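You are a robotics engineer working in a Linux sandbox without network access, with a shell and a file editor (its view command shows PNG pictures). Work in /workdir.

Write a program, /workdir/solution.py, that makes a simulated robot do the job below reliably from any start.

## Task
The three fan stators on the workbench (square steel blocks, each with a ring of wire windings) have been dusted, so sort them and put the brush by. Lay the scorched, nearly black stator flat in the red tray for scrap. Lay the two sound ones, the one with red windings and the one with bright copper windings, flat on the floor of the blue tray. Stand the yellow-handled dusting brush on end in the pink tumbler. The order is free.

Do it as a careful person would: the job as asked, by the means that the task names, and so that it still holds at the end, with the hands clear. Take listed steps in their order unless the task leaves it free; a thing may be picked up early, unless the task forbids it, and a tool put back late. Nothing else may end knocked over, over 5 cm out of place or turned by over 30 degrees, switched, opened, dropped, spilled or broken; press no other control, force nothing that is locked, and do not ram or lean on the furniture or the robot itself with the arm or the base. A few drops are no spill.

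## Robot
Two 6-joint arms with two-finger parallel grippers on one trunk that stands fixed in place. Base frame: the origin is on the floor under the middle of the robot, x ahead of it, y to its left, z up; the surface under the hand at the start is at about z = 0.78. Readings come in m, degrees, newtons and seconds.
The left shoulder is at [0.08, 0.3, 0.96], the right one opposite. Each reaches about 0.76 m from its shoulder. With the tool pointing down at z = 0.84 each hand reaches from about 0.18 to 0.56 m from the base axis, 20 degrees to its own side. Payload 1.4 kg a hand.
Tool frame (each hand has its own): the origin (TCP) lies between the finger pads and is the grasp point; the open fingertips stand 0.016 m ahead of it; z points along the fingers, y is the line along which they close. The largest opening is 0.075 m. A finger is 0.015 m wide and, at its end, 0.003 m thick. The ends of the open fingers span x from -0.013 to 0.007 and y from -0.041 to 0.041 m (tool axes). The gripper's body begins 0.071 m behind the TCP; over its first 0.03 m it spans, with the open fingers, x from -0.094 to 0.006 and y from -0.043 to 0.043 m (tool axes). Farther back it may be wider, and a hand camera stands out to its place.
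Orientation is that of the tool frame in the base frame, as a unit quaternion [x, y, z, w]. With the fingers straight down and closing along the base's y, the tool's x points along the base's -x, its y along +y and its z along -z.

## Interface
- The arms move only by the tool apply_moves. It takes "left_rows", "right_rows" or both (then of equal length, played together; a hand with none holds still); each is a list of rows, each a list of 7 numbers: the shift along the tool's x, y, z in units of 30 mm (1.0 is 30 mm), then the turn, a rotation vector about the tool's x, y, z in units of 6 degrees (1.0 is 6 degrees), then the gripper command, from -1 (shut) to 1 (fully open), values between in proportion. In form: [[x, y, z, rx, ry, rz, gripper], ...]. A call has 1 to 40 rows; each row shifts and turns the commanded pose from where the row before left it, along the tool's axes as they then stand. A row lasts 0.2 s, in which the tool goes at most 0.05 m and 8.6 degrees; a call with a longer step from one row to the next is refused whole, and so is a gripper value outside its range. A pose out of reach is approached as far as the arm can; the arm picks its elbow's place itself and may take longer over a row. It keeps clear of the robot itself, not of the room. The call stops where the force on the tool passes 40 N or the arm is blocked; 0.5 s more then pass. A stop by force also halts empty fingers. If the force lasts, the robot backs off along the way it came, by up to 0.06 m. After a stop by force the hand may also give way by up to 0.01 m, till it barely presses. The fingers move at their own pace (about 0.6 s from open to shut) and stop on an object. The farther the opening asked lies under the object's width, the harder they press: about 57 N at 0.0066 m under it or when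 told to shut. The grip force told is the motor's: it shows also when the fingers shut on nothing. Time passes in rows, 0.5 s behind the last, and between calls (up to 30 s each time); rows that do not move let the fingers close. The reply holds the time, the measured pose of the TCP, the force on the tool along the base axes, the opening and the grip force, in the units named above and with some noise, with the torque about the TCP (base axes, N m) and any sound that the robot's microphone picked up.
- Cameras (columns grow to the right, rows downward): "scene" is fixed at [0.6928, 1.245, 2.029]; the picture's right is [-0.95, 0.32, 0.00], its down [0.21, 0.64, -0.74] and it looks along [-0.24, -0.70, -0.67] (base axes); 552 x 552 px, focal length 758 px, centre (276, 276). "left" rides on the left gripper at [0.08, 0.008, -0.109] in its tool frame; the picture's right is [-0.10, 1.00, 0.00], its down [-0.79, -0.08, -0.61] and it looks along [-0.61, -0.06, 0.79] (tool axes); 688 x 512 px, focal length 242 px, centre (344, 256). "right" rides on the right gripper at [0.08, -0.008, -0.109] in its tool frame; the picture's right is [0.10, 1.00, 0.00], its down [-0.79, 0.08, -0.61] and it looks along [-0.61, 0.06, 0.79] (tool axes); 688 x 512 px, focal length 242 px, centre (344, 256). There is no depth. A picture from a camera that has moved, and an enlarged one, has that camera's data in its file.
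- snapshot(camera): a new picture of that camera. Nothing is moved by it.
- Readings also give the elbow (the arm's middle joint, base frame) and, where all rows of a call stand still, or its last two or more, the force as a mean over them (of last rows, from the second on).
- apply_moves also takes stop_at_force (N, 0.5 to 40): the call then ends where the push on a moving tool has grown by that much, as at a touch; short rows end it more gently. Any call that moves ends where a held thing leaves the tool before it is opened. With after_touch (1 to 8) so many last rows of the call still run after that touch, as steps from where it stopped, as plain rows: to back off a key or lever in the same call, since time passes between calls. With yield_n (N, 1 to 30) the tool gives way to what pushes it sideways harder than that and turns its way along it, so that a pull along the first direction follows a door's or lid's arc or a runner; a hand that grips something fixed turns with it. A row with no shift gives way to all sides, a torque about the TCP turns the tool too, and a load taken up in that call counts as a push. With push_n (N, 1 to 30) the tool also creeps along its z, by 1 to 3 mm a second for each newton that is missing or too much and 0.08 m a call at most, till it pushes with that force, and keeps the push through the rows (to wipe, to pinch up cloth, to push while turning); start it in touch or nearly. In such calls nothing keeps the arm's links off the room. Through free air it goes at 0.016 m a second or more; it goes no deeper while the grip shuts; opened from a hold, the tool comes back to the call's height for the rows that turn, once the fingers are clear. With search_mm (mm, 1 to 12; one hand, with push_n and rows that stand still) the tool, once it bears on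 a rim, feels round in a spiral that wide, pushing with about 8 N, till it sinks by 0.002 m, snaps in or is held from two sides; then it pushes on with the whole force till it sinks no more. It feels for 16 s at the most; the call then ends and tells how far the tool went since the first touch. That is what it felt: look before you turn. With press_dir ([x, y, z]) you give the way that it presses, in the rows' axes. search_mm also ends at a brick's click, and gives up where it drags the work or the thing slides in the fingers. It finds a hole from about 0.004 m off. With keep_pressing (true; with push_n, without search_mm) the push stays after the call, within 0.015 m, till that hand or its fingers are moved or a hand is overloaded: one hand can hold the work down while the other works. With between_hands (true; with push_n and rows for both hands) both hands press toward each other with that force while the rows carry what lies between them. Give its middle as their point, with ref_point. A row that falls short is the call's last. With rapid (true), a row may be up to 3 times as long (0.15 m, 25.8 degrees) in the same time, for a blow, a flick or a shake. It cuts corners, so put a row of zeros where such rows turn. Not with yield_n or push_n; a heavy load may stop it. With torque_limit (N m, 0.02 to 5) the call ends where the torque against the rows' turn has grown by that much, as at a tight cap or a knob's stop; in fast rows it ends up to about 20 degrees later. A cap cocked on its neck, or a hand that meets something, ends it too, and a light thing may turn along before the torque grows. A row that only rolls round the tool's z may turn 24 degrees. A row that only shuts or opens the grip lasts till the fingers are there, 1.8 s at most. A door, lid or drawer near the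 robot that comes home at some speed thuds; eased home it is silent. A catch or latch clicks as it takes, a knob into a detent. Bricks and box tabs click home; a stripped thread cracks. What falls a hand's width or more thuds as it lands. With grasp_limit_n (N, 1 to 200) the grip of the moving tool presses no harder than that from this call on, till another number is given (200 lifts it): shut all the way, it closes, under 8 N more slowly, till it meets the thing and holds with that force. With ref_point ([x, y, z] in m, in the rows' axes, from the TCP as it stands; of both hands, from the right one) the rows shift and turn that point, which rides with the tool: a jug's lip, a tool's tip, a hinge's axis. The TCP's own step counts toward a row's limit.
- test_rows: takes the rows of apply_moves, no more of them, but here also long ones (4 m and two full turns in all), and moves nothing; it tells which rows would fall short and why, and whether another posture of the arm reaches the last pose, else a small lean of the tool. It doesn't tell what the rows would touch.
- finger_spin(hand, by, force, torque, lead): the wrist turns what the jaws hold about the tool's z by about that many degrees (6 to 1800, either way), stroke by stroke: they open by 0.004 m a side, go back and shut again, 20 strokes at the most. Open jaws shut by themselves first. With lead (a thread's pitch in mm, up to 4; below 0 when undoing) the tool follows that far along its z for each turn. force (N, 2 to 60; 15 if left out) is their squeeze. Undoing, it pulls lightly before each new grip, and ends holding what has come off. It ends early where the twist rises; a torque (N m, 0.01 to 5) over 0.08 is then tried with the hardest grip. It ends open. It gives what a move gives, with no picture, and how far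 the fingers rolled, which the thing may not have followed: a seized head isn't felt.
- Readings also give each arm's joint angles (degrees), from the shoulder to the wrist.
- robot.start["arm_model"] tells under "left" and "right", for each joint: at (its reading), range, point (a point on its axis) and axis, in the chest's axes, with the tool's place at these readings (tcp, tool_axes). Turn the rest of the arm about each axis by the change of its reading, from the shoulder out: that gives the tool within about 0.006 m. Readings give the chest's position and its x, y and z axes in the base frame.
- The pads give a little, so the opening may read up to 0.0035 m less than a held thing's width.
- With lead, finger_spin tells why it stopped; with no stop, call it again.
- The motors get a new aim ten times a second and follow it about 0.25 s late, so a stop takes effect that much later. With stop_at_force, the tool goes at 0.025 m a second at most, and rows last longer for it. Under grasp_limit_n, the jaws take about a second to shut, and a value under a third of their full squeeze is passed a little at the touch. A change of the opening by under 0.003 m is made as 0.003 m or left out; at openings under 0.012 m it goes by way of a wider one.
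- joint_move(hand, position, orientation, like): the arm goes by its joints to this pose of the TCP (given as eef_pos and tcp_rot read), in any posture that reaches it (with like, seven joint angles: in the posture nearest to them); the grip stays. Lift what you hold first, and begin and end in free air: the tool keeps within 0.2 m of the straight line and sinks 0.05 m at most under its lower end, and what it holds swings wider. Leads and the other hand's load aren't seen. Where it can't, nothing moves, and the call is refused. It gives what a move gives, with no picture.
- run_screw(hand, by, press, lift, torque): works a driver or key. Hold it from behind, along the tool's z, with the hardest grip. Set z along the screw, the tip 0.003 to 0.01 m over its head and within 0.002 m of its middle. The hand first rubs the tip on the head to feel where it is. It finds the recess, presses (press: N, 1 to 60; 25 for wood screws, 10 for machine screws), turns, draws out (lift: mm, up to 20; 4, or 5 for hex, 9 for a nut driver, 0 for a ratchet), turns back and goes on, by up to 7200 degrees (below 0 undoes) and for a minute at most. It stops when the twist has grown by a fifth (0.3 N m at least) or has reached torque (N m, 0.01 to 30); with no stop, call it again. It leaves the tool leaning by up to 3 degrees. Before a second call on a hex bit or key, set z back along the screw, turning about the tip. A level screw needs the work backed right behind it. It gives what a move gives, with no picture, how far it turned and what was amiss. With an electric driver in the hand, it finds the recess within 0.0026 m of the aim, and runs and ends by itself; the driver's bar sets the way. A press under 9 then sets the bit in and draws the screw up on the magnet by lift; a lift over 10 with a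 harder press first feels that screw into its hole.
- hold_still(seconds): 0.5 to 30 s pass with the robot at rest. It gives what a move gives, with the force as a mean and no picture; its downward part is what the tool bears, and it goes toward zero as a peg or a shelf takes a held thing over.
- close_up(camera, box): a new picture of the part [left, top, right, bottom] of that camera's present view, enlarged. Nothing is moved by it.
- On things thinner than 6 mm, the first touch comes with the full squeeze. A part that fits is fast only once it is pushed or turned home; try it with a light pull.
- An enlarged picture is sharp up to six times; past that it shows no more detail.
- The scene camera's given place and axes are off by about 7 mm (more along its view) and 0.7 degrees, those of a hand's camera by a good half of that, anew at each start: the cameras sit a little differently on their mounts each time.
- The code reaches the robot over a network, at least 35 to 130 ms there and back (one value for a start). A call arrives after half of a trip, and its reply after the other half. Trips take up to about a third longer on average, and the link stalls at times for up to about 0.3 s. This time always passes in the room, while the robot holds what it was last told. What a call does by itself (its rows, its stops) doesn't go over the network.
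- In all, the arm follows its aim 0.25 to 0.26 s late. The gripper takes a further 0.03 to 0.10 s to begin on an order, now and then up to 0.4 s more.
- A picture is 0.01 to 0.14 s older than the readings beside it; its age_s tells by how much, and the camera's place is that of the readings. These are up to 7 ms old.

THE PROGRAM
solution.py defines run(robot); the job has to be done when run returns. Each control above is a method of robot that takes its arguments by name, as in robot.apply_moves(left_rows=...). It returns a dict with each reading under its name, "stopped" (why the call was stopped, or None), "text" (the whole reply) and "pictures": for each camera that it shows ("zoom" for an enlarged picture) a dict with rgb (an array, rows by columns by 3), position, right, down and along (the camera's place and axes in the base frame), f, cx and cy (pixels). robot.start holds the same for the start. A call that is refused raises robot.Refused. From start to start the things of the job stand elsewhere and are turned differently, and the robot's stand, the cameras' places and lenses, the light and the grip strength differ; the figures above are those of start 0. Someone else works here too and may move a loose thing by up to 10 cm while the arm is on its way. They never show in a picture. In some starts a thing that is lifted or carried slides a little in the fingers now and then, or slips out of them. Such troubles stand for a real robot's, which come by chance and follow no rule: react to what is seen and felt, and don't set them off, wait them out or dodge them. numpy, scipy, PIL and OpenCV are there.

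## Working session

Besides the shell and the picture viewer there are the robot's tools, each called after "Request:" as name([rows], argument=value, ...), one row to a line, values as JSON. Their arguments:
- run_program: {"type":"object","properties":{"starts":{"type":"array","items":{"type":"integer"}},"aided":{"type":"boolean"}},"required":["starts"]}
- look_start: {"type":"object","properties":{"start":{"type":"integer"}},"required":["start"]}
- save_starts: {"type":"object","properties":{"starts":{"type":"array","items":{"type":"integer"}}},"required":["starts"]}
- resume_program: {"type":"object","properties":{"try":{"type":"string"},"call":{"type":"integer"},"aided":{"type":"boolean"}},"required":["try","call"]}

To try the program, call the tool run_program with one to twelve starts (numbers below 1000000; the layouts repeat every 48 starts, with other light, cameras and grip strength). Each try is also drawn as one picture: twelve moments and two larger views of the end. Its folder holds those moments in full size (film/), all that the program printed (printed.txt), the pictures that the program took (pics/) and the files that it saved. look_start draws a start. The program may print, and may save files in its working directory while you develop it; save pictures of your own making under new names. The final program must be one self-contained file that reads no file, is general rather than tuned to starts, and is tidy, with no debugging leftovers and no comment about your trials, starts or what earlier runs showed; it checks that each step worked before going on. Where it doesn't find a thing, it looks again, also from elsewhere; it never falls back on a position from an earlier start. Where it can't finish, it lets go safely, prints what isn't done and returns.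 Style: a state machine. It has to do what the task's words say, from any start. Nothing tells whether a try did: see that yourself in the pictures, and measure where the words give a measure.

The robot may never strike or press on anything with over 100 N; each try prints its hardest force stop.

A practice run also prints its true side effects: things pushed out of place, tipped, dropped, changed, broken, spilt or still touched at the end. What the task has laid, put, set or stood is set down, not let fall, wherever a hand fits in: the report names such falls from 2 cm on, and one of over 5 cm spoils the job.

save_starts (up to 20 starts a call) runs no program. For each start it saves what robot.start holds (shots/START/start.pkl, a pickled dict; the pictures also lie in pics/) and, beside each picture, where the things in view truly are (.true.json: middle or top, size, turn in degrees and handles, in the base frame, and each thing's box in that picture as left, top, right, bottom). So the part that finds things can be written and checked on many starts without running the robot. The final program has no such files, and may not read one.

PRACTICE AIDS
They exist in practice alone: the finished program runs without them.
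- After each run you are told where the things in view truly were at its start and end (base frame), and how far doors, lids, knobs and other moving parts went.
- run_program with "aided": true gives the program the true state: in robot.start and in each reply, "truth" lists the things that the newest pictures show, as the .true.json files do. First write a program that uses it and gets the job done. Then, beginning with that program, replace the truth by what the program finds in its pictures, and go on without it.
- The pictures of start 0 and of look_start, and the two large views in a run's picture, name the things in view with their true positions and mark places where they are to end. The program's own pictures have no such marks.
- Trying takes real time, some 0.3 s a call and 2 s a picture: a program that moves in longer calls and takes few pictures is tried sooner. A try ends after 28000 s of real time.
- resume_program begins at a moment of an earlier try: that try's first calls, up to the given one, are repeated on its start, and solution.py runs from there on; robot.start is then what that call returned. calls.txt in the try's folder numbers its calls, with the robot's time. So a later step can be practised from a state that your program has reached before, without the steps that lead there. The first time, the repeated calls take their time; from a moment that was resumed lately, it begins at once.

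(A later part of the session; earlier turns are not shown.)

```bash
cd /workdir/dev; cat p1_body.py
```

```text
"""Sort three fan stators into two trays and stand the dusting brush in the tumbler."""
from collections import Counter
from contextlib import suppress
from dataclasses import dataclass, replace
from enum import Enum, auto

import cv2
import numpy as np
from scipy.optimize import linear_sum_assignment
from scipy.spatial.transform import Rotation, Slerp

UP = np.array([0.0, 0.0, 1.0])
BENCH = 0.78
FULL_GAP = 0.075

# Outer sizes of the things of the job, along their own axes.
SIZES = {
    "scorched stator": (0.062, 0.062, 0.044),
    "red stator": (0.060, 0.060, 0.038),
    "copper stator": (0.062, 0.062, 0.047),
    "brush": (0.161, 0.031, 0.010),
    "tumbler": (0.065, 0.065, 0.098),
    "red tray": (0.140, 0.140, 0.050),
    "blue tray": (0.200, 0.140, 0.028),
}
GOALS = {
    "scorched stator": "red tray",
    "red stator": "blue tray",
    "copper stator": "blue tray",
    "brush": "tumbler",
}
STATORS = [name for name in GOALS if name.endswith("stator")]
TRAY_WALL = 0.004
TRAY_FLOOR = 0.003
TUMBLER_FLOOR = 0.007

# The plate of the trunk that bears the arms.
PLATE_MIDDLE = np.array([0.041, 0.0, 0.825])
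PLATE_HALF = np.array([0.121, 0.4335, 0.030])
FEET_BERTH = 0.022  # the robot lets its hands come no nearer to the arms' feet


# ---------------------------------------------------------------- geometry

def dot(a, b):
    return np.einsum("...i,...i->...", a, b)


def norm(v):
    return np.sqrt(dot(v, v))


def unit(v):
    return v / norm(v)[..., None]


def turn(rotvec):
    """Rotation matrices of rotation vectors (radians)."""
    rotvec = np.asarray(rotvec, float)
    matrices = Rotation.from_rotvec(rotvec.reshape(-1, 3)).as_matrix()
    return matrices.reshape(rotvec.shape + (3,))


def about(axis, degrees):
    """Rotation matrices about the x (0), y (1) or z (2) axis."""
    return turn(np.radians(degrees)[..., None] * np.eye(3)[axis])


def grid(*ranges):
    """Every combination of the given values, as one flat array for each range."""
    return [a.ravel() for a in np.meshgrid(*ranges, indexing="ij")]


def ramp(value, off, on):
    """0 at off, 1 at on, and no farther."""
    return np.clip((value - off) / (on - off), 0, 1)


def circle(count, radius=1.0, z=0.0):
    angles = np.arange(count) * 2 * np.pi / count
    return np.stack([radius * np.cos(angles), radius * np.sin(angles), 0 * angles + z], axis=-1)


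def frame(x, y, z):
    """The corners of a level rectangle, the first one twice."""
    return np.array([(x, y, z), (-x, y, z), (-x, -y, z), (x, -y, z), (x, y, z)])


def box_distance(points, half):
    beyond = [np.abs(points[..., i]) - size for i, size in enumerate(half)]
    outside = np.sqrt(sum(np.maximum(gap, 0) ** 2 for gap in beyond))
    return outside + np.minimum(np.maximum.reduce(beyond), 0)


@dataclass
class Pose:
    """A place p and a rotation matrix R, or arrays of them."""
    p: np.ndarray
    R: np.ndarray

    def __matmul__(self, other):
        return Pose(self.p + dot(self.R, other.p[..., None, :]), self.R @ other.R)

    def __getitem__(self, index):
        return Pose(self.p[index], self.R[index])

    @classmethod
    def turned(cls, R):
        return cls(np.zeros(R.shape[:-1]), R)

    def flat(self):
        return Pose(self.p.reshape(-1, 3), self.R.reshape(-1, 3, 3))

    def inverse(self):
        back = np.swapaxes(self.R, -1, -2)
        return Pose(-dot(back, self.p[..., None, :]), back)

    def shifted(self, shift):
        p = self.p + shift
        return Pose(p, np.broadcast_to(self.R, p.shape + (3,)))

    def to_world(self, points):
        return self.p[..., None, :] + points @ np.swapaxes(self.R, -1, -2)

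    def to_local(self, points):
        return (points - self.p) @ self.R


ORIGIN = Pose.turned(np.eye(3))


def moved(pose, changes):
    """The pose shifted (m) and turned (radians) along the base's axes."""
    return Pose(pose.p + changes[..., :3], turn(changes[..., 3:]) @ pose.R)


def change_between(start, end):
    """The shift and turn by which one pose is moved to another."""
    return np.concatenate([end.p - start.p, Rotation.from_matrix(end.R @ start.R.T).as_rotvec()])


def within(change, metres, degrees):
    return norm(change[:3]) < metres and norm(change[3:]) < np.radians(degrees)


def maximise(worth, start, spread, rounds, count=100):
    """Evolution strategy: the best of some rounds of trials spread about a start."""
    rng = np.random.default_rng(0)
    mean, shape = np.array(start, float), np.diag(spread)
    best, best_worth = mean, -np.inf
    for _ in range(rounds):
        trials = mean + rng.normal(size=(count, len(shape))) @ shape
        trials[0], trials[1] = best, mean
        values = worth(trials)
        elite = trials[np.argsort(-values)[:count // 7]]
        best, best_worth = elite[0], values.max()
        shape = (elite - 0.5 * (mean + elite.mean(axis=0))) / np.sqrt(len(elite))
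        mean = elite.mean(axis=0)
    return best, best_worth


def tool_axes(heading, lean):
    """Fingers down, then leaning away from the camera towards the heading (degrees)."""
    return about(2, heading) @ about(1, 180.0 - np.asarray(lean))


@dataclass
class Thing:
    name: str
    pose: Pose

    @property
    def kind(self):
        return self.name.split()[-1]

    @property
    def half(self):
        return np.array(SIZES[self.name]) / 2

    def distance(self, points):
        """Signed distance of points from the thing; a tray counts by its walls only."""
        local, half = self.pose.to_local(points), self.half
        if self.kind == "tumbler":
            flat = np.stack([norm(local[..., :2]), local[..., 2]], axis=-1)
            return box_distance(flat, half[1:])
        if self.kind == "tray":
            wall = box_distance(local[..., :2], half[:2] - TRAY_WALL / 2)
            return box_distance(np.stack([wall, local[..., 2]], axis=-1), [TRAY_WALL / 2, half[2]])
        return box_distance(local, half - 0.004) - 0.004

    def balls(self):
        """Balls (x, y, z, radius) in the thing's own frame that stand for its outside."""
        if self.kind == "brush":
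            x = np.linspace(-0.0755, 0.0755, 9)
            return np.stack([x, 0 * x, 0 * x, 0 * x + 0.005], axis=-1)
        side, ring = self.half[0] - 0.009, self.half[2] - 0.009
        centres = [frame(side, side, 0)[:4], circle(8, side, ring), circle(8, side, -ring)]
        return np.insert(np.concatenate(centres), 3, 0.009, axis=1)

    @property
    def bottom(self):
        """The height of its lowest point."""
        return lowest(carried(self.pose, self.balls())) if self.name in GOALS else (
            self.pose.p[..., 2] - self.half[2])

    @property
    def is_flat(self):
        return abs(self.pose.R[2, 2]) > 0.99

    @property
    def foot(self):
        """The middle of a stator's lower face or a standing brush's lower end; else its middle."""
        axis = 0 if self.kind == "brush" else 2
        return self.pose.p - self.pose.R[:, axis] * np.round(self.pose.R[2, axis]) * self.half[axis]

    def resting(self, floor, way=UP):
        """The thing slid along a way till it touches a floor."""
        shift = np.multiply.outer(floor - self.bottom, way / way[2])
        return Thing(self.name, self.pose.shifted(shift))

    def holds(self, thing):
        """Whether this tray or tumbler has the thing in it as the job asks."""
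        if self.kind == "tumbler":
            return abs(thing.pose.R[2, 0]) > 0.8 and self.distance(thing.foot) < 0.003
        inside = box_distance(self.pose.to_local(thing.pose.p), self.half[:2] - 0.028) < 0
        return inside and thing.is_flat

    def spun(self, degrees, axis=UP):
        return Thing(self.name, Pose(self.pose.p, turn(np.radians(degrees) * axis) @ self.pose.R))


def floor_at(point, things):
    """The height of the bench, or of a tray's floor, under a point."""
    in_tray = any(thing.kind == "tray" and box_distance(thing.pose.to_local(point), thing.half[:2]) < 0
                  for thing in things)
    return BENCH + TRAY_FLOOR * in_tray


# ---------------------------------------------------------------- the robot's body

class Arm:
    """Closed-form kinematics and a ball model of one arm.

    Joints: swing, shoulder, elbow, wrist pitch, wrist yaw, roll (radians).
    """
    UPPER, FORE, WRIST, HAND = 0.264, 0.2522, 0.0741, 0.1662
    SHOULDER_OFFSET, TCP_OFFSET, CRANK = 0.02, 0.0441, 0.2402

    # One finger in the tool's axes: x, z and half of its thickness there.
    FINGER = np.array([
        (-0.005, 0.0135, 0.002), (0.005, 0.0135, 0.002), (-0.011, 0, 0.004), (0.003, 0, 0.004),
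        (-0.025, -0.02, 0.007), (0, -0.02, 0.007), (-0.045, -0.04, 0.01), (-0.024, -0.04, 0.01),
        (-0.003, -0.04, 0.01), (-0.082, -0.06, 0.013), (-0.045, -0.06, 0.013),
        (-0.006, -0.06, 0.013)])
    PALM = np.array([
        (-0.082, -0.031, -0.08, 0.013), (-0.082, 0.031, -0.08, 0.013), (-0.082, 0, -0.09, 0.02),
        (-0.006, -0.031, -0.08, 0.013), (-0.006, 0.031, -0.08, 0.013), (-0.006, 0, -0.08, 0.013),
        (-0.044, 0, -0.1, 0.033), (-0.044, 0, -0.14, 0.033), (-0.044, 0, -0.175, 0.035),
        (0.015, 0, -0.126, 0.01), (0.045, 0, -0.126, 0.012), (0.085, 0, -0.125, 0.019)])

    def __init__(self, side):
        self.side = side
        self.base = np.array([0.06, 0.3 * side, 0.96])
        self.low = np.radians([-148, -88, 34, -88, -88, -118])
        self.high = np.radians([148, 118, 175, 88, 88, 118])

    def solve(self, pose):
        """Joint angles for tool poses; out of reach, the elbow ends past its limit."""
        x, z = pose.R[..., 0], pose.R[..., 2]
        wrist = pose.p - self.HAND * z - self.TCP_OFFSET * x - self.base
        swing = np.arctan2(wrist[..., 1], wrist[..., 0])
        out = np.stack([np.cos(swing), np.sin(swing), 0 * swing], axis=-1)
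        slope = np.arctan2(dot(z, out), z[..., 2]) % (2 * np.pi)
        r = dot(wrist, out) - self.SHOULDER_OFFSET - self.WRIST * np.sin(slope)
        h = wrist[..., 2] - self.WRIST * np.cos(slope)
        cosine = (r * r + h * h - self.UPPER ** 2 - self.FORE ** 2) / (2 * self.UPPER * self.FORE)
        bend = np.arccos(np.clip(cosine, -1, 1))
        shoulder = np.arctan2(r, h) - np.arctan2(self.FORE * np.sin(bend),
                                                 self.UPPER + self.FORE * np.cos(bend))
        elbow = bend + self.CRANK
        yaw = np.arcsin(np.clip(dot(z, np.cross(UP, out)), -1, 1))
        unrolled = np.cos(slope)[..., None] * out - np.sin(slope)[..., None] * UP
        roll = np.arctan2(dot(x, np.cross(z, unrolled)), dot(x, unrolled))
        return np.stack([swing, shoulder, elbow, slope - shoulder - elbow, yaw, roll], axis=-1)

    def within_reach(self, poses):
        """The poses, drawn in where the arm would lock straight, out where the camera meets its foot."""
        step = 0.002 * unit((poses.p - self.base) * [1, 1, 0])
        for _ in range(40):
            camera = carried(poses, self.PALM[-1:])
            cramped = feet_distance(camera[..., :3]) < camera[..., 3] + FEET_BERTH
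            stretched = self.solve(poses)[..., 2:3] < np.radians(29)
            if not (cramped | stretched).any():
                break
            poses = poses.shifted(step * cramped - step * stretched)
        return poses

    def slack(self, q):
        """Degrees to the nearest joint limit; negative for postures that can't be had."""
        return np.degrees(np.minimum(q - self.low, self.high - q).min(axis=-1))

    def links(self, q):
        """The tool's pose, and balls (x, y, z, radius) along the arm."""
        swing, shoulder, elbow, pitch, yaw, roll = np.moveaxis(q, -1, 0)
        out = np.stack([np.cos(swing), np.sin(swing), 0 * swing], axis=-1)

        def sloping(angle):
            return np.sin(angle)[..., None] * out + np.cos(angle)[..., None] * UP

        slope = shoulder + elbow + pitch
        at_shoulder = self.base + self.SHOULDER_OFFSET * out
        at_elbow = at_shoulder + self.UPPER * sloping(shoulder)
        at_pitch = at_elbow + self.FORE * sloping(shoulder + elbow - self.CRANK)
        at_wrist = at_pitch + self.WRIST * sloping(slope)
        z = np.cos(yaw)[..., None] * sloping(slope) + np.sin(yaw)[..., None] * np.cross(UP, out)
        unrolled = sloping(slope + np.pi / 2)
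        x = np.cos(roll)[..., None] * unrolled + np.sin(roll)[..., None] * np.cross(z, unrolled)
        tool = Pose(at_wrist + self.HAND * z + self.TCP_OFFSET * x,
                    np.stack([x, np.cross(z, x), z], axis=-1))
        centres = [at_elbow + (at_pitch - at_elbow) * t for t in np.linspace(0, 1, 5)]
        centres += [0.3 * at_shoulder + 0.7 * at_elbow, at_wrist - 0.055 * unrolled]
        centres = np.stack(centres, axis=-2)
        return tool, np.concatenate([centres, np.full(centres.shape[:-1] + (1,), 0.048)], axis=-1)

    def hand_balls(self, gap):
        x, z, r = self.FINGER.T
        fingers = [np.stack([x, sign * (gap / 2 + r), z, r], axis=-1) for sign in (-1, 1)]
        return np.concatenate(fingers + [self.PALM])

    def balls(self, q, gap):
        """Balls in the base frame: fingers, palm, camera, forearm, one on the upper arm, wrist."""
        tool, links = self.links(q)
        return np.concatenate([carried(tool, self.hand_balls(gap)), links], axis=-2)


def carried(pose, balls):
    """Balls given in a moving frame, at that frame's poses."""
    centres = pose.to_world(balls[:, :3])
    radii = np.broadcast_to(balls[:, 3:], centres.shape[:-1] + (1,))
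    return np.concatenate([centres, radii], axis=-1)


def feet_distance(points):
    """Distance from the posts on which the arms stand."""
    return box_distance(np.abs(points - [0.06, 0, 0.93]) - [0, 0.3, 0], [0.045, 0.045, 0.07])


def trunk_distance(points):
    """Distance from the mast, the plate that bears the arms and their feet on it."""
    mast = norm(points[..., :2] - [-0.04, 0]) - 0.04
    plate = box_distance(points - PLATE_MIDDLE, PLATE_HALF)
    return np.minimum(np.minimum(mast, plate), feet_distance(points))


def lowest(balls):
    return (balls[..., 2] - balls[..., 3]).min(axis=-1)


def clearance(balls, things, berth=0.007):
    """The least room between sets of balls and the trunk or the things; the tumbler gets a berth."""
    points = balls[..., :3]
    room = np.minimum(trunk_distance(points), feet_distance(points) - FEET_BERTH)
    for thing in things:
        room = np.minimum(room, thing.distance(points) - berth * (thing.kind == "tumbler"))
    return (room - balls[..., 3]).min(axis=-1)


def sight_room(points, eye, balls):
    """How far the line from each point to the eye stays outside a set of balls."""
    rays = unit(eye - points)[..., None, :]
    offsets = balls[..., None, :, :3] - points[..., None, :]
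    nearest = np.maximum(dot(offsets, rays), 0)[..., None] * rays
    return (norm(offsets - nearest) - balls[..., None, :, 3]).min(axis=-1)
```

```bash
cd /workdir/dev; cat p5_plan.py; cat trace_run.py; cat fits.py; cat brief.py
```

```text
from p4_hand import *
#--

# ---------------------------------------------------------------- planning

OPENINGS = {"stator": FULL_GAP, "brush": 0.052}
HOVER = 0.07
DETOUR_COST = 1.5


def copies(thing):
    """The turns about its own axes that leave a thing's shape the same."""
    spin, flip = grid([0.0, 90.0, 180.0, 270.0] if thing.kind == "stator" else [0.0], [0.0, 180.0])
    return Pose.turned(about(2, spin) @ about(0, flip))


def grips_for(thing):
    """Tool poses in the thing's frame, and what speaks against each."""
    if thing.kind == "stator":
        lean, offset = grid(np.arange(-50, 61, 5.0), [0.0, 0.016])
        places = np.stack([-np.sign(lean) * offset, 0 * lean, 0 * lean + 0.004], axis=-1)
        return Pose(places, tool_axes(0 * lean, lean)), (lean / 45) ** 2 + 0.7 * (offset > 0)
    heading, lean, along = grid([0.0, 180.0], np.arange(-25, 41, 5.0), [-0.042, 0.036])
    axes = tool_axes(heading, lean)
    tips = np.stack([along, 0 * along, 0.006 * np.abs(np.sin(np.radians(lean))) - 0.005], axis=-1)
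    return Pose(tips - 0.016 * axes[..., 2], axes), (lean / 45) ** 2 + 4.5 * (along < 0)


def hooks_for(stator):
    """Tool poses in a stator's frame with the shut fingertips in its bore, and their costs."""
    heading, lean = grid(np.arange(0, 90, 15.0), np.arange(20, 61, 5.0))
    axes = tool_axes(heading, lean)
    tips = about(2, heading) @ [-0.002, 0, stator.half[2] - 0.009]
    return Pose(tips - 0.016 * axes[..., 2], axes), 0.5 * (lean / 45) ** 2


@dataclass
class Site:
    """Poses in which a thing is taken up or set down, in a container or on the bench."""
    poses: Pose
    costs: np.ndarray
    container: Thing = None

    @property
    def in_tumbler(self):
        return bool(self.container) and self.container.kind == "tumbler"

    @property
    def rise(self):
        """How far over its pose a thing is clear of the container's walls."""
        return 2 * self.container.half[2] + 0.02 if self.container else HOVER


@dataclass
class Move:
    name: str
    hand: Hand
    pick: Pose
    grip: Pose
    site: Site
    cost: float
    drag: bool = False


class Planner:
    """Chooses hand, grip and place for one thing.

    A whim adds chance to the costs, so that what has failed is not simply repeated.
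    """

    def __init__(self, name, things, overview, whim, tight=False):
        self.name, self.things, self.overview, self.whim = name, things, overview, whim
        self.tight = tight  # whether next to no room will do
        self.others = [thing for thing in things.values() if thing.name != name]
        self.model = Thing(name, ORIGIN)
        self.grips, self.against = grips_for(self.model)

    def goal_site(self):
        container = self.things[GOALS[self.name]]
        if container.kind == "tumbler":
            spin, end, lean = grid(np.arange(0, 360, 10.0), [-90.0, 90.0], [-8.0, 0.0, 8.0])
            turns = about(2, spin) @ about(1, end + lean)
            out = self.model.half[0] - container.half[2] + TUMBLER_FLOOR + 0.005
            poses = Pose(container.pose.p - out * turns[..., 0] * np.sign(end)[:, None], turns)
            return Site(poses, 0.6 * (lean != 0), container)
        spare = container.half[:2] - 0.046
        x, y, spin = grid(np.linspace(-1, 1, 9) * spare[0], np.linspace(-1, 1, 5) * spare[1],
                          np.arange(0, 90, 15.0))
        height = 0 * x + TRAY_FLOOR - container.half[2] + self.model.half[2]
        poses = container.pose @ Pose(np.stack([x, y, height], axis=-1), about(2, spin))
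        room = clearance(carried(poses, self.model.balls()), self.others)
        costs = 3 * ramp(room, 0.03, 0) ** 2
        mates = [name for name in STATORS if name != self.name and GOALS[name] == container.name]
        if any(name not in self.things or not container.holds(self.things[name]) for name in mates):
            gaps = np.maximum(np.abs(x[:, None] - x), np.abs(y[:, None] - y)) - 2 * self.model.half[0]
            costs += 2 * (costs + 3 * ramp(gaps, 0.03, 0) ** 2).min(axis=1)  # room for the next one
        best = [i for i in np.argsort(costs)[:90] if room[i] > (0.004 if self.tight else 0.007)]
        return self.all_ways(poses[best], costs[best], container)

    def room_on_bench(self, poses):
        """The room round the thing at poses on the bench; none where the bench isn't bare."""
        balls = carried(poses, self.model.balls())
        ground = (balls[..., None, :3] * [1, 1, 0] + circle(4, 0.02, BENCH)).reshape(len(balls), -1, 3)
        bare = self.overview.sample("wood", self.overview.picture.project(ground), 5.0) > 0.6
        if self.name in self.things:
            itself = np.append(self.things[self.name].pose.p, norm(self.model.half) + 0.008)
            bare |= sight_room(ground, self.overview.eye, itself[None]) < 0
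        return np.where(bare.all(axis=1), clearance(balls, self.others), 0)

    def bench_site(self):
        """Bare places on the bench, to change the grip or the hand at."""
        span = 90 if self.model.kind == "stator" else 360
        x, y, spin = grid(np.arange(0.28, 0.57, 0.04), np.arange(-0.24, 0.25, 0.04), np.arange(0, span, 30.0))
        poses = Pose(np.stack([x, y, 0 * x + BENCH + self.model.half[2]], axis=-1), about(2, spin))
        room = self.room_on_bench(poses)
        good = np.flatnonzero(room > 0.02)
        good = good[::len(good) // 150 + 1]
        return self.all_ways(poses[good], ramp(room[good], 0.05, 0.02))

    def all_ways(self, poses, costs, container=None):
        alike = copies(self.model)
        return Site((poses[:, None] @ alike).flat(), np.repeat(costs, len(alike.p)), container)

    def table(self, arm, site, grips, gap=None):
        """The cost of each grip at each pose of a site; infinite where the hand can't be there."""
        tools = site.poses[:, None] @ grips
        low, high = arm.solve(tools), arm.solve(tools.shifted(site.rise * UP))
        slack = np.minimum(arm.slack(low), arm.slack(high))
        able = (slack > (0 if self.tight else 4)) & (tools.R[..., 2, 2] < (0.5 if site.in_tumbler else -0.3))
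        balls = arm.balls(low[able], OPENINGS[self.model.kind] if gap is None else gap)
        bulky = np.ones(balls.shape[-2], bool)
        bulky[:2 * len(arm.FINGER)] = np.tile(arm.FINGER[:, 1] < -0.03, 2)
        height = lowest(balls[:, bulky]) - BENCH
        room = np.minimum(clearance(balls, self.others, 0.0 if self.tight else 0.007), height)
        elbow = np.degrees(np.minimum(low[able], high[able])[:, 2])
        cost = (1.5 * ramp(slack[able], 20, 0) ** 2 + 4 * ramp(elbow, 60, 38) ** 2
                + 3 * ramp(room, 0.025, 0) ** 2 + 0.5 * ramp(height, 0.04, 0.02))
        if site.in_tumbler:
            watched = site.container.pose.p + np.concatenate(
                [circle(4, 0.03, 0.05), np.outer([0.08, 0.11, 0.14], UP)])
            hidden = sight_room(watched, self.overview.eye, arm.balls(high[able], 0.025)) < 0.008
            cost += 5 * hidden.mean(axis=-1)
        costs = np.full(able.shape, np.inf)
        costs[able] = np.where(room > (0 if self.tight else 0.005), cost, np.inf)
        return costs + site.costs[:, None]

    def start_site(self):
        return self.all_ways(self.things[self.name].pose[None], [0.0])

    def least(self, arm, site):
        """The least cost of each grip anywhere at a site."""
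        return self.table(arm, site, self.grips).min(axis=0, initial=np.inf)

    def goal_is_full(self, hands):
        return not any(np.isfinite(self.least(hand.arm, self.goal_site())).any() for hand in hands)

    def with_onward(self, site, hands):
        """The site with the cost added of going on from each of its places to the goal."""
        goal, ways = self.goal_site(), len(copies(self.model).p)
        onward = np.min([self.table(hand.arm, site, self.grips) + self.against + self.least(hand.arm, goal)
                         for hand in hands], axis=(0, 2))
        return replace(site, costs=np.repeat(onward.reshape(-1, ways).min(axis=1), ways) + DETOUR_COST)

    def carrying(self, hands, site):
        """The cheapest move of each hand that carries the thing to a site."""
        start = self.start_site()
        for hand in hands:
            costs = self.table(hand.arm, start, self.grips) + self.against + self.least(hand.arm, site)
            costs += self.whim(costs.shape)
            way, grip = np.unravel_index(costs.argmin(), costs.shape)
            yield Move(self.name, hand, start.poses[way], self.grips[grip], site, costs.min())

    def dragging(self, hands):
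        """The cheapest move of each hand that draws a stator along the bench, nearer to hand."""
        thing, start = self.things[self.name], self.start_site()
        lengths = np.arange(0.03, 0.13, 0.015)
        poses = thing.pose.shifted(np.multiply.outer(lengths, circle(24)).reshape(-1, 3))
        room = np.minimum.accumulate(self.room_on_bench(poses).reshape(len(lengths), -1)).ravel()
        free = room > 0.012
        ends = self.all_ways(poses[free], ramp(room[free], 0.04, 0.012))
        onward = self.with_onward(ends, hands).costs
        hooks, against = hooks_for(thing)
        shifts = ends.poses.p - thing.pose.p
        pulling = dot((ends.poses[:, None] @ hooks).R[..., 2], shifts[:, None]) < 0
        for hand in hands if free.any() else ():
            first, last = self.table(hand.arm, start, hooks, 0.0), self.table(hand.arm, ends, hooks, 0.0)
            along = np.full((free.size,) + first.shape, np.inf)
            along[free] = np.maximum(first, last.reshape((-1,) + first.shape))
            worst = np.maximum.accumulate(along.reshape(len(lengths), -1)).reshape(along.shape)[free]
            costs = worst.reshape(last.shape) + last + against + (onward + 8 * norm(shifts))[:, None]
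            costs = np.where(pulling, costs, np.inf) + self.whim(costs.shape)
            end, hook = np.unravel_index(costs.argmin(), costs.shape)
            yield Move(self.name, hand, ends.poses[end].shifted(-shifts[end]), hooks[hook],
                       Site(ends.poses[end], None), costs.min(), drag=True)

    def direct_moves(self, hands):
        return list(self.carrying(hands, self.goal_site()))

    def detours(self, hands):
        """Moves to a better place on the bench, from where the thing then goes to its goal."""
        thing = self.things[self.name]
        moves = list(self.carrying(hands, self.with_onward(self.bench_site(), hands)))
        if thing.kind == "stator" and thing.is_flat and floor_at(thing.pose.p, self.others) == BENCH:
            moves += self.dragging(hands)
        return moves

    def best_place(self, hand, site):
        """The pose at a site in which a hand best sets down what it holds, or None."""
        grip = hand.held.pose.inverse()
        way = norm(hand.arm.solve(site.poses @ grip) - hand.arm.solve(hand.stated))
        costs = self.table(hand.arm, site, grip[None])[:, 0] + 0.25 * way + self.whim(way.shape)
        return site.poses[costs.argmin()] if np.isfinite(costs).any() else None
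"""dev wrapper: runs whole.py, tracing states, fits, plans; the program itself gets no truth"""
import pickle,time,traceback,numpy as np,cv2
import whole as W
NAMES={'scorched fan stator':'scorched stator','red fan stator':'red stator','copper fan stator':'copper stator','yellow dusting brush':'brush','pink tumbler':'tumbler','red tray':'red tray','blue tray':'blue tray'}
L=[];FORCES=[];FITS=[];TR={};S={'t':0,'n':0,'state':''}
def say(*a): L.append(f"{S['n']:3d} {S['t']:5.1f} "+' '.join(str(x) for x in a))
def mm(v): return str((np.asarray(v)*1000).round().astype(int).tolist()).replace(' ','')
def c6(c): return mm(c[:3])+str(np.degrees(c[3:]).round().astype(int).tolist()).replace(' ','')
class Proxy:
    def __init__(s,r):
        s.r=r;s.start=dict(r.start);s.Refused=r.Refused
        if len(s.start.get('pictures',{}))<3 or 'left_eef_pos' not in s.start:
            s.start=dict(r.hold_still(seconds=0.5));s.start['pictures']={c:r.snapshot(camera=c)['pictures'][c] for c in('scene','left','right')}
        s.note(s.start)
    def note(s,r):
        S['t']=r.get('time_s',S['t'])
        for t in r.get('truth',[]):
            if t['name'] in NAMES and 'centre' in t: TR[NAMES[t['name']]]=t
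    def __getattr__(s,k):
        def f(**kw):
            r=getattr(s.r,k)(**kw);S['n']+=1;s.note(r)
            if r.get('stopped'): say('  STOP',r['stopped'][:100])
            if k=='apply_moves':
                h='left' if 'left_rows' in kw else 'right';F=np.linalg.norm(r[h+'_force'])
                if F>25: say('  force',np.round(r[h+'_force']),'q',np.round(r[h+'_joint angles']))
                FORCES.append((S['n'],S['state'],r[h+'_force'],r[h+'_joint angles']))
                if 'hear' in r['text'] or 'sound' in r['text']: say('  sound',[l for l in r['text'].split('\n') if 'hear' in l or 'sound' in l])
            return r
        return f
def wrap(o,name,after):
    g=getattr(o,name)
    def f(*a,**k):
        r=g(*a,**k);after(r,*a,**k);return r
    setattr(o,name,f)
def on_fit(r,view,guesses,doubt,axes=None):
    th,m=r;FITS.append(dict(n=S['n'],state=S['state'],rgb=cv2.imencode('.jpg',np.clip(view.picture.rgb,0,255).astype(np.uint8),[1,95])[1],pose=(view.picture.pose.p,view.picture.pose.R),f=view.picture.focal,c=view.picture.centre,name=th.name,p=th.pose.p,R=th.pose.R,match=m,guess=[(g.pose.p,g.pose.R) for g in guesses],doubt=tuple(vars(doubt).values()),marks=[(k.feature,k.weight,th.pose.to_world(k.points)) for k in W.marks_in(view,th)],truth=TR.get(th.name)))
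    if S['state'] not in('survey','search'): say('  fit',th.name,f'{m:.2f}','d',c6(W.change_between(W.Pose(guesses[0].pose.p,guesses[len(guesses)//2].pose.R),th.pose))[:-1].split('][')[0]+']')
def run(robot):
    t0=time.time();wrap(W,'fit',on_fit)
    wrap(W.Hand,'settle',lambda r,h,pose,tol,**k:say('  settle',r,c6(W.change_between(h.pose,pose)),'trim',c6(h.trim)) if not r or W.norm(pose.p-h.pose.p)>tol else None)
    wrap(W.Hand,'touch_down',lambda r,h,*a:say('  touch',round(r*1e3),'trim',round(h.trim[2]*1e3)))
    wrap(W.Hand,'grip',lambda r,h,o:say('  gap',h.gap) if not o else None)
    wrap(W.Hand,'sight',lambda r,h,th,*a:say('  sight',th.name,r[1],'err',c6(h.error)))
    wrap(W.Job,'sight_load',lambda r,j:say('  sight_brush',r,'err',c6(j.hand.error),'vs truth',mm(j.hand.load.pose.p-TR[j.move.name]['centre']) if TR else ''))
    wrap(W.Hand,'look_at_load',lambda r,h:say('  load',True,c6(W.change_between(J.move.grip.inverse(),h.held.pose)),'gap',h.gap,'tr',mm(h.load.pose.p-TR[h.held.name]['centre']) if TR else ''))
    wrap(W.Camera,'calibrate',lambda r,c:say('  cal',c.name,round(c.trust,2)) if S.get(c.name)!=c.trust and not S.update({c.name:c.trust}) else None)
    wrap(W.Survey,'__init__',lambda r,s,c,k,cl:say('  found',c.name,' '.join(n[:3]+n.split()[-1][:2]+(mm((t.pose.p-TR[n]['centre'])[:2]) if n in TR else mm(t.pose.p[:2]))+('' if abs(t.pose.R[2,2])>.99 else f'tilt{np.degrees(np.arccos(abs(t.pose.R[2,2]))):.0f}') for n,t in s.found.items())))
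    def chosen(r,j):
        if r is W.State.APPROACH:
            m=j.move;g=m.pick@m.grip;say('  move',m.name,m.hand.name,f'cost {m.cost:.1f}','lean',round(np.degrees(np.arcsin(-g.R[2,0]))),'grip',mm(m.grip.p),'DRAG '+mm((m.site.poses.p-m.pick.p)[:2]) if m.drag else '','to',m.site.container and m.site.container.name)
    wrap(W.Job,'choose',chosen)
    for st in W.State:
        n=st.name.lower()
        if n=='done': continue
        def mk(n,g):
            def f(j):
                S['state']=n;h=j.hand
                say(n.upper(),*(('z',mm([h.load.pose.p[2]-j.place.p[2]]),'true',mm(np.array(TR[j.move.name]['centre'])-j.place.p) if TR else '') if n=='release' else ()));return g(j)
            return f
        setattr(W.Job,n,mk(n,getattr(W.Job,n)))
    try:
        J=W.Job(Proxy(robot));mode=open('/workdir/dev/mode.txt').read().split()
        for n in W.GOALS:
            if 'brush' in mode and n!='brush' or 'stators' in mode and n=='brush': J.tries[n]=99
        J.run()
    except Exception: say(traceback.format_exc());print(traceback.format_exc()[-700:])
    finally:
        open('trace.txt','w').write('\n'.join(L)+'\n');pickle.dump(FITS,open('fits.pkl','wb'));pickle.dump(FORCES,open('forces.pkl','wb'))
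        print('calls',S['n'],'t',S['t'],'real',round(time.time()-t0),'tries',dict(J.tries))
"""python3 fits.py RUN:from-to[:part,part] ... : draw the fits"""
import sys,pickle,glob,cv2,numpy as np
def drawfit(e,w):
    rgb=cv2.imdecode(e['rgb'],1);k=w/max(rgb.shape[:2]);im=cv2.resize(rgb,None,fx=k,fy=k,interpolation=cv2.INTER_AREA)
    for f,wt,P in e['marks']:
        l=(P-e['pose'][0])@e['pose'][1]
        for u,v in (e['c']+e['f']*l[:,:2]/np.maximum(l[:,2:],.005))*k:
            if wt>0 and abs(u)<1e4 and abs(v)<1e4: cv2.circle(im,(int(u*8-4),int(v*8-4)),24 if f=='hole' else 5,(0,255,0) if f in('edge','hole') else (0,255,255),1 if f=='hole' else -1,cv2.LINE_AA,3)
    c=np.zeros((w,w,3),np.uint8);c[:im.shape[0],:im.shape[1]]=im[:w,:w];t=f"{e['n']} {e['state'][:7]} {e['name'][:10]} {e['match']:.2f}"
    cv2.putText(c,t,(2,12),0,.42,(0,0,0),3);cv2.putText(c,t,(2,12),0,.42,(255,255,255));return c
def save(ims,cols):
    while len(ims)%cols: ims.append(ims[0]*0)
    cv2.imwrite('/workdir/view/a.png',np.vstack([np.hstack(ims[i:i+cols]) for i in range(0,len(ims),cols)])[...,::-1])
def run_fits(r): return pickle.load(open(sorted(glob.glob(f'/workdir/runs/*start{r}' if '_' not in r else f'/workdir/runs/{r}'))[-1]+'/fits.pkl','rb'))
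def pick(args):
    out=[]
    for a in args:
        r,span,*parts=a.split(':');lo,hi=(span.split('-')*2)[:2];parts=parts[0].split(',') if parts else ['']
        out+=[e for e in run_fits(r) if int(lo)<=e['n']<=int(hi) and any(k in e['name']+e['state'] for k in parts)]
    return out
if __name__=='__main__':
    F=pick(sys.argv[1:]);cols=3 if len(F)<=3 else 4 if len(F)<=8 else 5 if len(F)<=10 else 6;save([drawfit(e,min(380,1500//cols)) for e in F[:24]],cols);print(len(F))
"""brief view of traces: python3 brief.py RUNPATTERN"""
import sys,glob,re
for d in sorted(glob.glob('/workdir/runs/'+sys.argv[1])):
    print('==',d.split('/')[-1]);line=''
    LL=open(d+'/trace.txt').readlines()
    for i,l in enumerate(LL):
        m=re.match(r'\s*(\d+)\s+([\d.]+) (.*)',l)
        if not m: print(l.rstrip()[:150]);continue
        n,_,t=m.groups();t=t.strip()
        if t.startswith('move'): print(line);line=f'{n} '+re.sub(r' stator|cost |lean |grip |\[0,0,4\] | tray|ight|eft',"",t[5:])+' |'
        elif t.startswith('fit'):
            w=t.split();sc=float([x for x in w if re.fullmatch(r'-?\d\.\d\d',x)][0])
            if (sc<0.5 and 'stator' not in t or sc<0.42) and not (i+1<len(LL) and any('load True' in x for x in LL[i+1:i+5]) and LL[i].split()[0] in [x.split()[0] for x in LL[i+1:i+5] if 'load True' in x]): line+=f' {n}fit:{w[1]}{sc}'
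        elif t.startswith('found'):
            k=len(t.split())-2;bad=[x for x in t.split()[2:] if 'tilt' in x and not x.startswith('brubr') or max(abs(int(v)) for v in re.search(r'\[(.*)\]',x).group(1).split(','))>9]
            if k<7 or bad: line+=f' {n}found{k}{t.split()[1][0]}:'+','.join(bad)
        elif t.startswith('cal'):
            if float(t.split()[-1])<(0.4 if 'scene' in t else 0.9): line+=' '+t
        elif t.startswith('sight_brush'): line+=' s'+t.split()[1][0]+t.split('truth')[-1].strip()
        elif t.startswith('sight'):
            if 'False' in t: line+=f' {n}sightF:'+t.split()[1]
        elif t.startswith('load'):
            v=[abs(int(x)) for x in re.findall(r'-?\d+',t.split('gap')[0])];t=t.split(' tr')[0]
            if 'False' in t or max(v[:3])>6 or max(v[3:])>5: line+=f' {n}'+t.replace('True ','').replace(' ','')
        elif t.startswith('settle'):
            if 'False' in t: line+=f' {n}settleF'+t.split()[2]
        elif t.startswith('touch'): line+=' t'+t.split()[1]+'/'+t.split()[3]
        elif t.startswith('gap'): line+=' g'+t.split()[1][3:]
        elif t.startswith('RELEASE'): line+=' REL'+t.split('true')[-1].strip()
        elif t=='CARRY' and 'LIFT' in ''.join(LL[i-2:i]): pass
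        elif t in('RECOVER','CARRY','GIVE_UP','LOWER'): line+=f' {n}{t[:3]}'
        elif t.isupper() or t.startswith('AIM_') or t.startswith('STAND_'): pass
        else: line+=f' {n}<{t[:70]}>'
    print(line)
```

```bash
cd /workdir/dev; ls /workdir/runs | tail -15; python3 brief.py '037*346'; python3 brief.py '037*274'; python3 brief.py '037*265'; ls /workdir/runs/037*346
```

```text
035_start273
035_start298
036_start298
037_start265
037_start274
037_start275
037_start276
037_start277
037_start278
037_start279
037_start280
037_start281
037_start282
037_start283
037_start346
== 037_start346

13 scorched r 0.6 10  to red | g621 30fit:scorched0.0 sF[-1,2,-2] t-2/-6 REL[0,-1,1]
48 red r 1.5 0  to blue | g599 62<STOP stopped in row 12 (right hand): the held thing left the tool; the> 62REC 90found6s: 110found1r:copst[-9,16] 118found3l:tumtu[-3,16] 125found4r:scost[-10,6] 133found1l:tumtu[222,658] 155found1r:blutr[5,-22] 158found0l:
159 copper r 2.0 0  to blue | g618 173<STOP stopped in row 8 (right hand): the held thing left the tool; the > 173REC 211found6s: 232found1r: 239found3l:tumtu[-3,13] 249found4r:copst[29,-3] 256found1l:tumtu[256,671] 279found4r:blutr[6,-22],redst[-2,-154],scost[-140,-341]tilt24,copst[32,-7] 282found0l:
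283 brush r 0.5 -10 [39,0,12]  to tumbler | 299<STOP stopped in row 6 (right hand): the force on the tool passed its l> 299REC 327found6s:
327 copper r 2.8 0  to blue | g618 sT[6,0,2] sT[6,-4,4] t4/-6 REL[-4,2,1] 388found6s:
388 brush r 1.3 -10 [39,0,12]  to tumbler | 402<force [-0.  1. 26.] q [-15.  11.   0. 137.  44.  85.  20.]> 403<force [-2.  2. 27.] q [-15.  11.   0. 137.  44.  85.  20.]> 404<force [-1.  3. 29.] q [-15.  11.   0. 137.  44.  85.  20.]> 405<STOP stopped in row 4 (right hand): the force on the tool passed its l> 405REC 433found6s:
433 brush r 2.4 -15 [40,0,12]  to tumbler | 441<force [-0.  2. 26.] q [-17.  15.   0. 132.  49.  82.  19.]> 442<force [ 1.  0. 28.] q [-16.  15.   0. 133.  49.  82.  19.]> 443<force [-0.  2. 27.] q [-17.  15.   0. 132.  49.  82.  18.]> 445<force [ 2.  2. 30.] q [-18.  15.   0. 133.  49.  82.  16.]> 446<force [ 2.  5. 29.] q [-18.  16.   0. 133.  49.  82.  16.]> 447<force [ 1.  5. 29.] q [-18.  16.   0. 133.  49.  82.  16.]> 448<force [ 1.  4. 28.] q [-19.  16.   0. 133.  49.  81.  16.]> 449<force [ 1.  3. 30.] q [-19.  16.   0. 132.  49.  81.  16.]> 449settleF[0,-2,-8][-4,0,0] 449REC 477found6s:
477 brush r 3.1 -10 [39,0,12]  to tumbler | 491<STOP stopped in row 6 (right hand): the force on the tool passed its l> 491REC 518found6s:
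518 brush r 3.9 -15 [40,0,12]  to tumbler | 527<force [ 4. -1. 27.] q [-15.  16.   0. 131.  50.  83.  20.]> 528<force [ 2.  1. 27.] q [-16.  16.   0. 132.  50.  83.  19.]> 530<force [ 4.  6. 28.] q [-17.  15.   0. 133.  49.  82.  17.]> 531<force [ 2.  7. 28.] q [-18.  16.   0. 132.  49.  82.  17.]> 532<force [ 2.  8. 30.] q [-18.  17.   0. 132.  50.  82.  17.]> 533<force [ 2.  8. 29.] q [-18.  17.   0. 132.  50.  82.  17.]> 534<force [ 2.  6. 29.] q [-18.  17.   0. 131.  50.  82.  17.]> 534settleF[0,-3,-9][-4,0,0] 534REC 562found6s:
562 brush r 4.2 -20 [41,0,12]  to None | 569<force [ 1.  0. 26.] q [-16.  20.   0. 128.  55.  80.  18.]> 570<force [ 2.  2. 26.] q [-17.  20.   0. 128.  55.  81.  17.]> 572settleF[6,-1,-13][-4,-1,0] 572REC 600found6s:
600 brush r 4.6 -20 [41,0,12]  to None | 607<force [-1.  0. 28.] q [-17.  20.   0. 128.  54.  80.  17.]> 608<force [ 0.  2. 25.] q [-18.  20.   0. 128.  55.  81.  16.]> 610settleF[6,-2,-14][-4,-1,-1] 610REC 637found6s:
637 brush r 6.2 -10 [39,0,12]  to tumbler | 649<force [-3.  1. 26.] q [-15.  11.   0. 136.  45.  85.  21.]> 650<STOP stopped in row 5 (right hand): the force on the tool passed its l> 650REC 677found6s:
== 037_start274

14 scorched l 0.5 0  to red | 18fit:scorched0.04 18sightF:scorched 18REC
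30 red r 1.2 25  to blue | g601 sT[-1,2,-4] t-4/-6 REL[-4,0,0]
72 copper r 1.1 5  to blue | g617 sT[-2,5,0] sT[0,7,1] t1/-6 REL[-1,-7,1] 131found6s: 138found3r:scost[40,-552] 143found2l:brubr[6,-39] 151found4r:blutr[-11,9],scost[40,-553],copst[-10,1],brubr[18,33] 157found3l:tumtu[-28,18] 165found3r:blutr[6,-30],scost[68,-567],copst[18,-81]tilt35 171found0l:
172 scorched l 1.3 0  to red | g619 sT[3,4,3] t3/-6 REL[-1,-2,1] 228found6s: 235found3r:scost[-29,-703] 241found2l:brubr[7,-41] 249found4r:scost[-32,-737],copst[-11,4],brubr[14,26] 255found3l:tumtu[-24,14] 263found2r:blutr[9,-30],copst[44,-81] 269found0l:
270 brush l 1.1 -5 [37,0,11]  to tumbler | t2/-12 g25 sT[3,-2,-1] t-12/-24 REL[0,4,-9] 337found6s:
== 037_start265
 16found5s: 27found5s: 48found7l:redtr[55,33],blutr[-6,44],redst[14,-12],brubr[12,-9]
49 scorched l 0.5 0  to red | g619 sT[-1,4,-1] t-1/-6 REL[1,-4,0] 96found5s:
96 red r 0.9 0  to blue | g599 sT[-7,-1,3] sT[-6,-1,2] t3/-6 REL[8,2,1] 146found5s:
146 copper r 0.4 10  to blue | 154REC 167found5s:
167 copper r 1.2 10  to blue | 179REC 192found5s:
192 copper r 2.4 10  to blue | g619 212fit:copper0.4 sT[-4,2,1] t1/-6 REL[7,-2,2] 234found5s:
234 brush r 2.2 -10 [39,0,12]  to tumbler | t3/-6 g252 249<STOP stopped in row 7 (right hand): the held thing left the tool; the > 249REC 263found5s: 273found5r:tumtu[-5,14],blutr[59,31],scost[-10,20],redst[-2,15],brubr[8,16]
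274 brush r 3.5 -5 [37,0,11]  to tumbler | t2/-12 g252 288load[7,1,2][0,0,0]gap0.0252 294load[7,0,2][1,0,0]gap0.0252 sT[2,5,-2] t-12/-24 REL[-2,-4,-8] 322found5s: 331found4r:tumtu[-1,14],redtr[-13,4],scost[-8,16],brubr[8,17]tilt67
calls.txt
film
film.png
fits.pkl
forces.pkl
pics
printed.txt
solution.py
trace.txt
```

View /workdir/runs/037_start346/film.png

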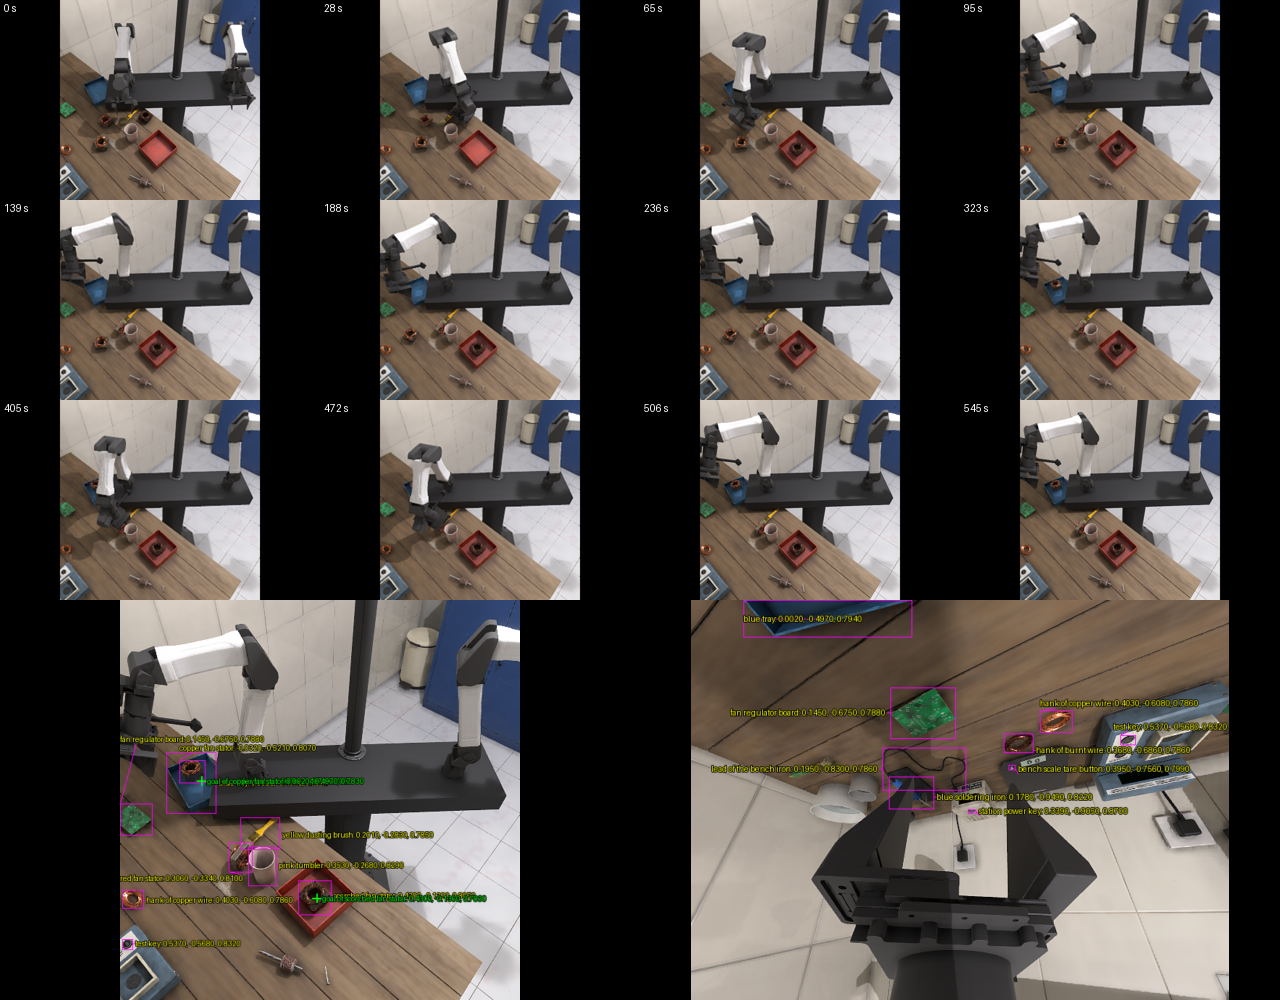

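```bash
cd /workdir/dev; python3 fits.py 346:62-90:stator; ls /workdir/runs/037_start346/pics | head -80 | tr '\n' ' '
```

```text
44
000_left.json 000_left.png 000_right.json 000_right.png 000_scene.json 000_scene.png 007_scene.json 007_scene.png 008_scene.json 008_scene.png 009_zoom.json 009_zoom.png 010_zoom.json 010_zoom.png 011_zoom.json 011_zoom.png 012_zoom.json 012_zoom.png 013_zoom.json 013_zoom.png 014_zoom.json 014_zoom.png 015_zoom.json 015_zoom.png 018_right.json 018_right.png 020_zoom.json 020_zoom.png 023_zoom.json 023_zoom.png 029_zoom.json 029_zoom.png 032_zoom.json 032_zoom.png 033_zoom.json 033_zoom.png 034_right.json 034_right.png 035_zoom.json 035_zoom.png 046_zoom.json 046_zoom.png 048_scene.json 048_scene.png 049_zoom.json 049_zoom.png 050_zoom.json 050_zoom.png 051_zoom.json 051_zoom.png 052_zoom.json 052_zoom.png 053_zoom.json 053_zoom.png 054_zoom.json 054_zoom.png 055_zoom.json 055_zoom.png 059_zoom.json 059_zoom.png 061_zoom.json 061_zoom.png 070_zoom.json 070_zoom.png 076_scene.json 076_scene.png 077_zoom.json 077_zoom.png 078_zoom.json 078_zoom.png 079_zoom.json 079_zoom.png 080_zoom.json 080_zoom.png 081_zoom.json 081_zoom.png 082_zoom.json 082_zoom.png 083_zoom.json 083_zoom.png 
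```

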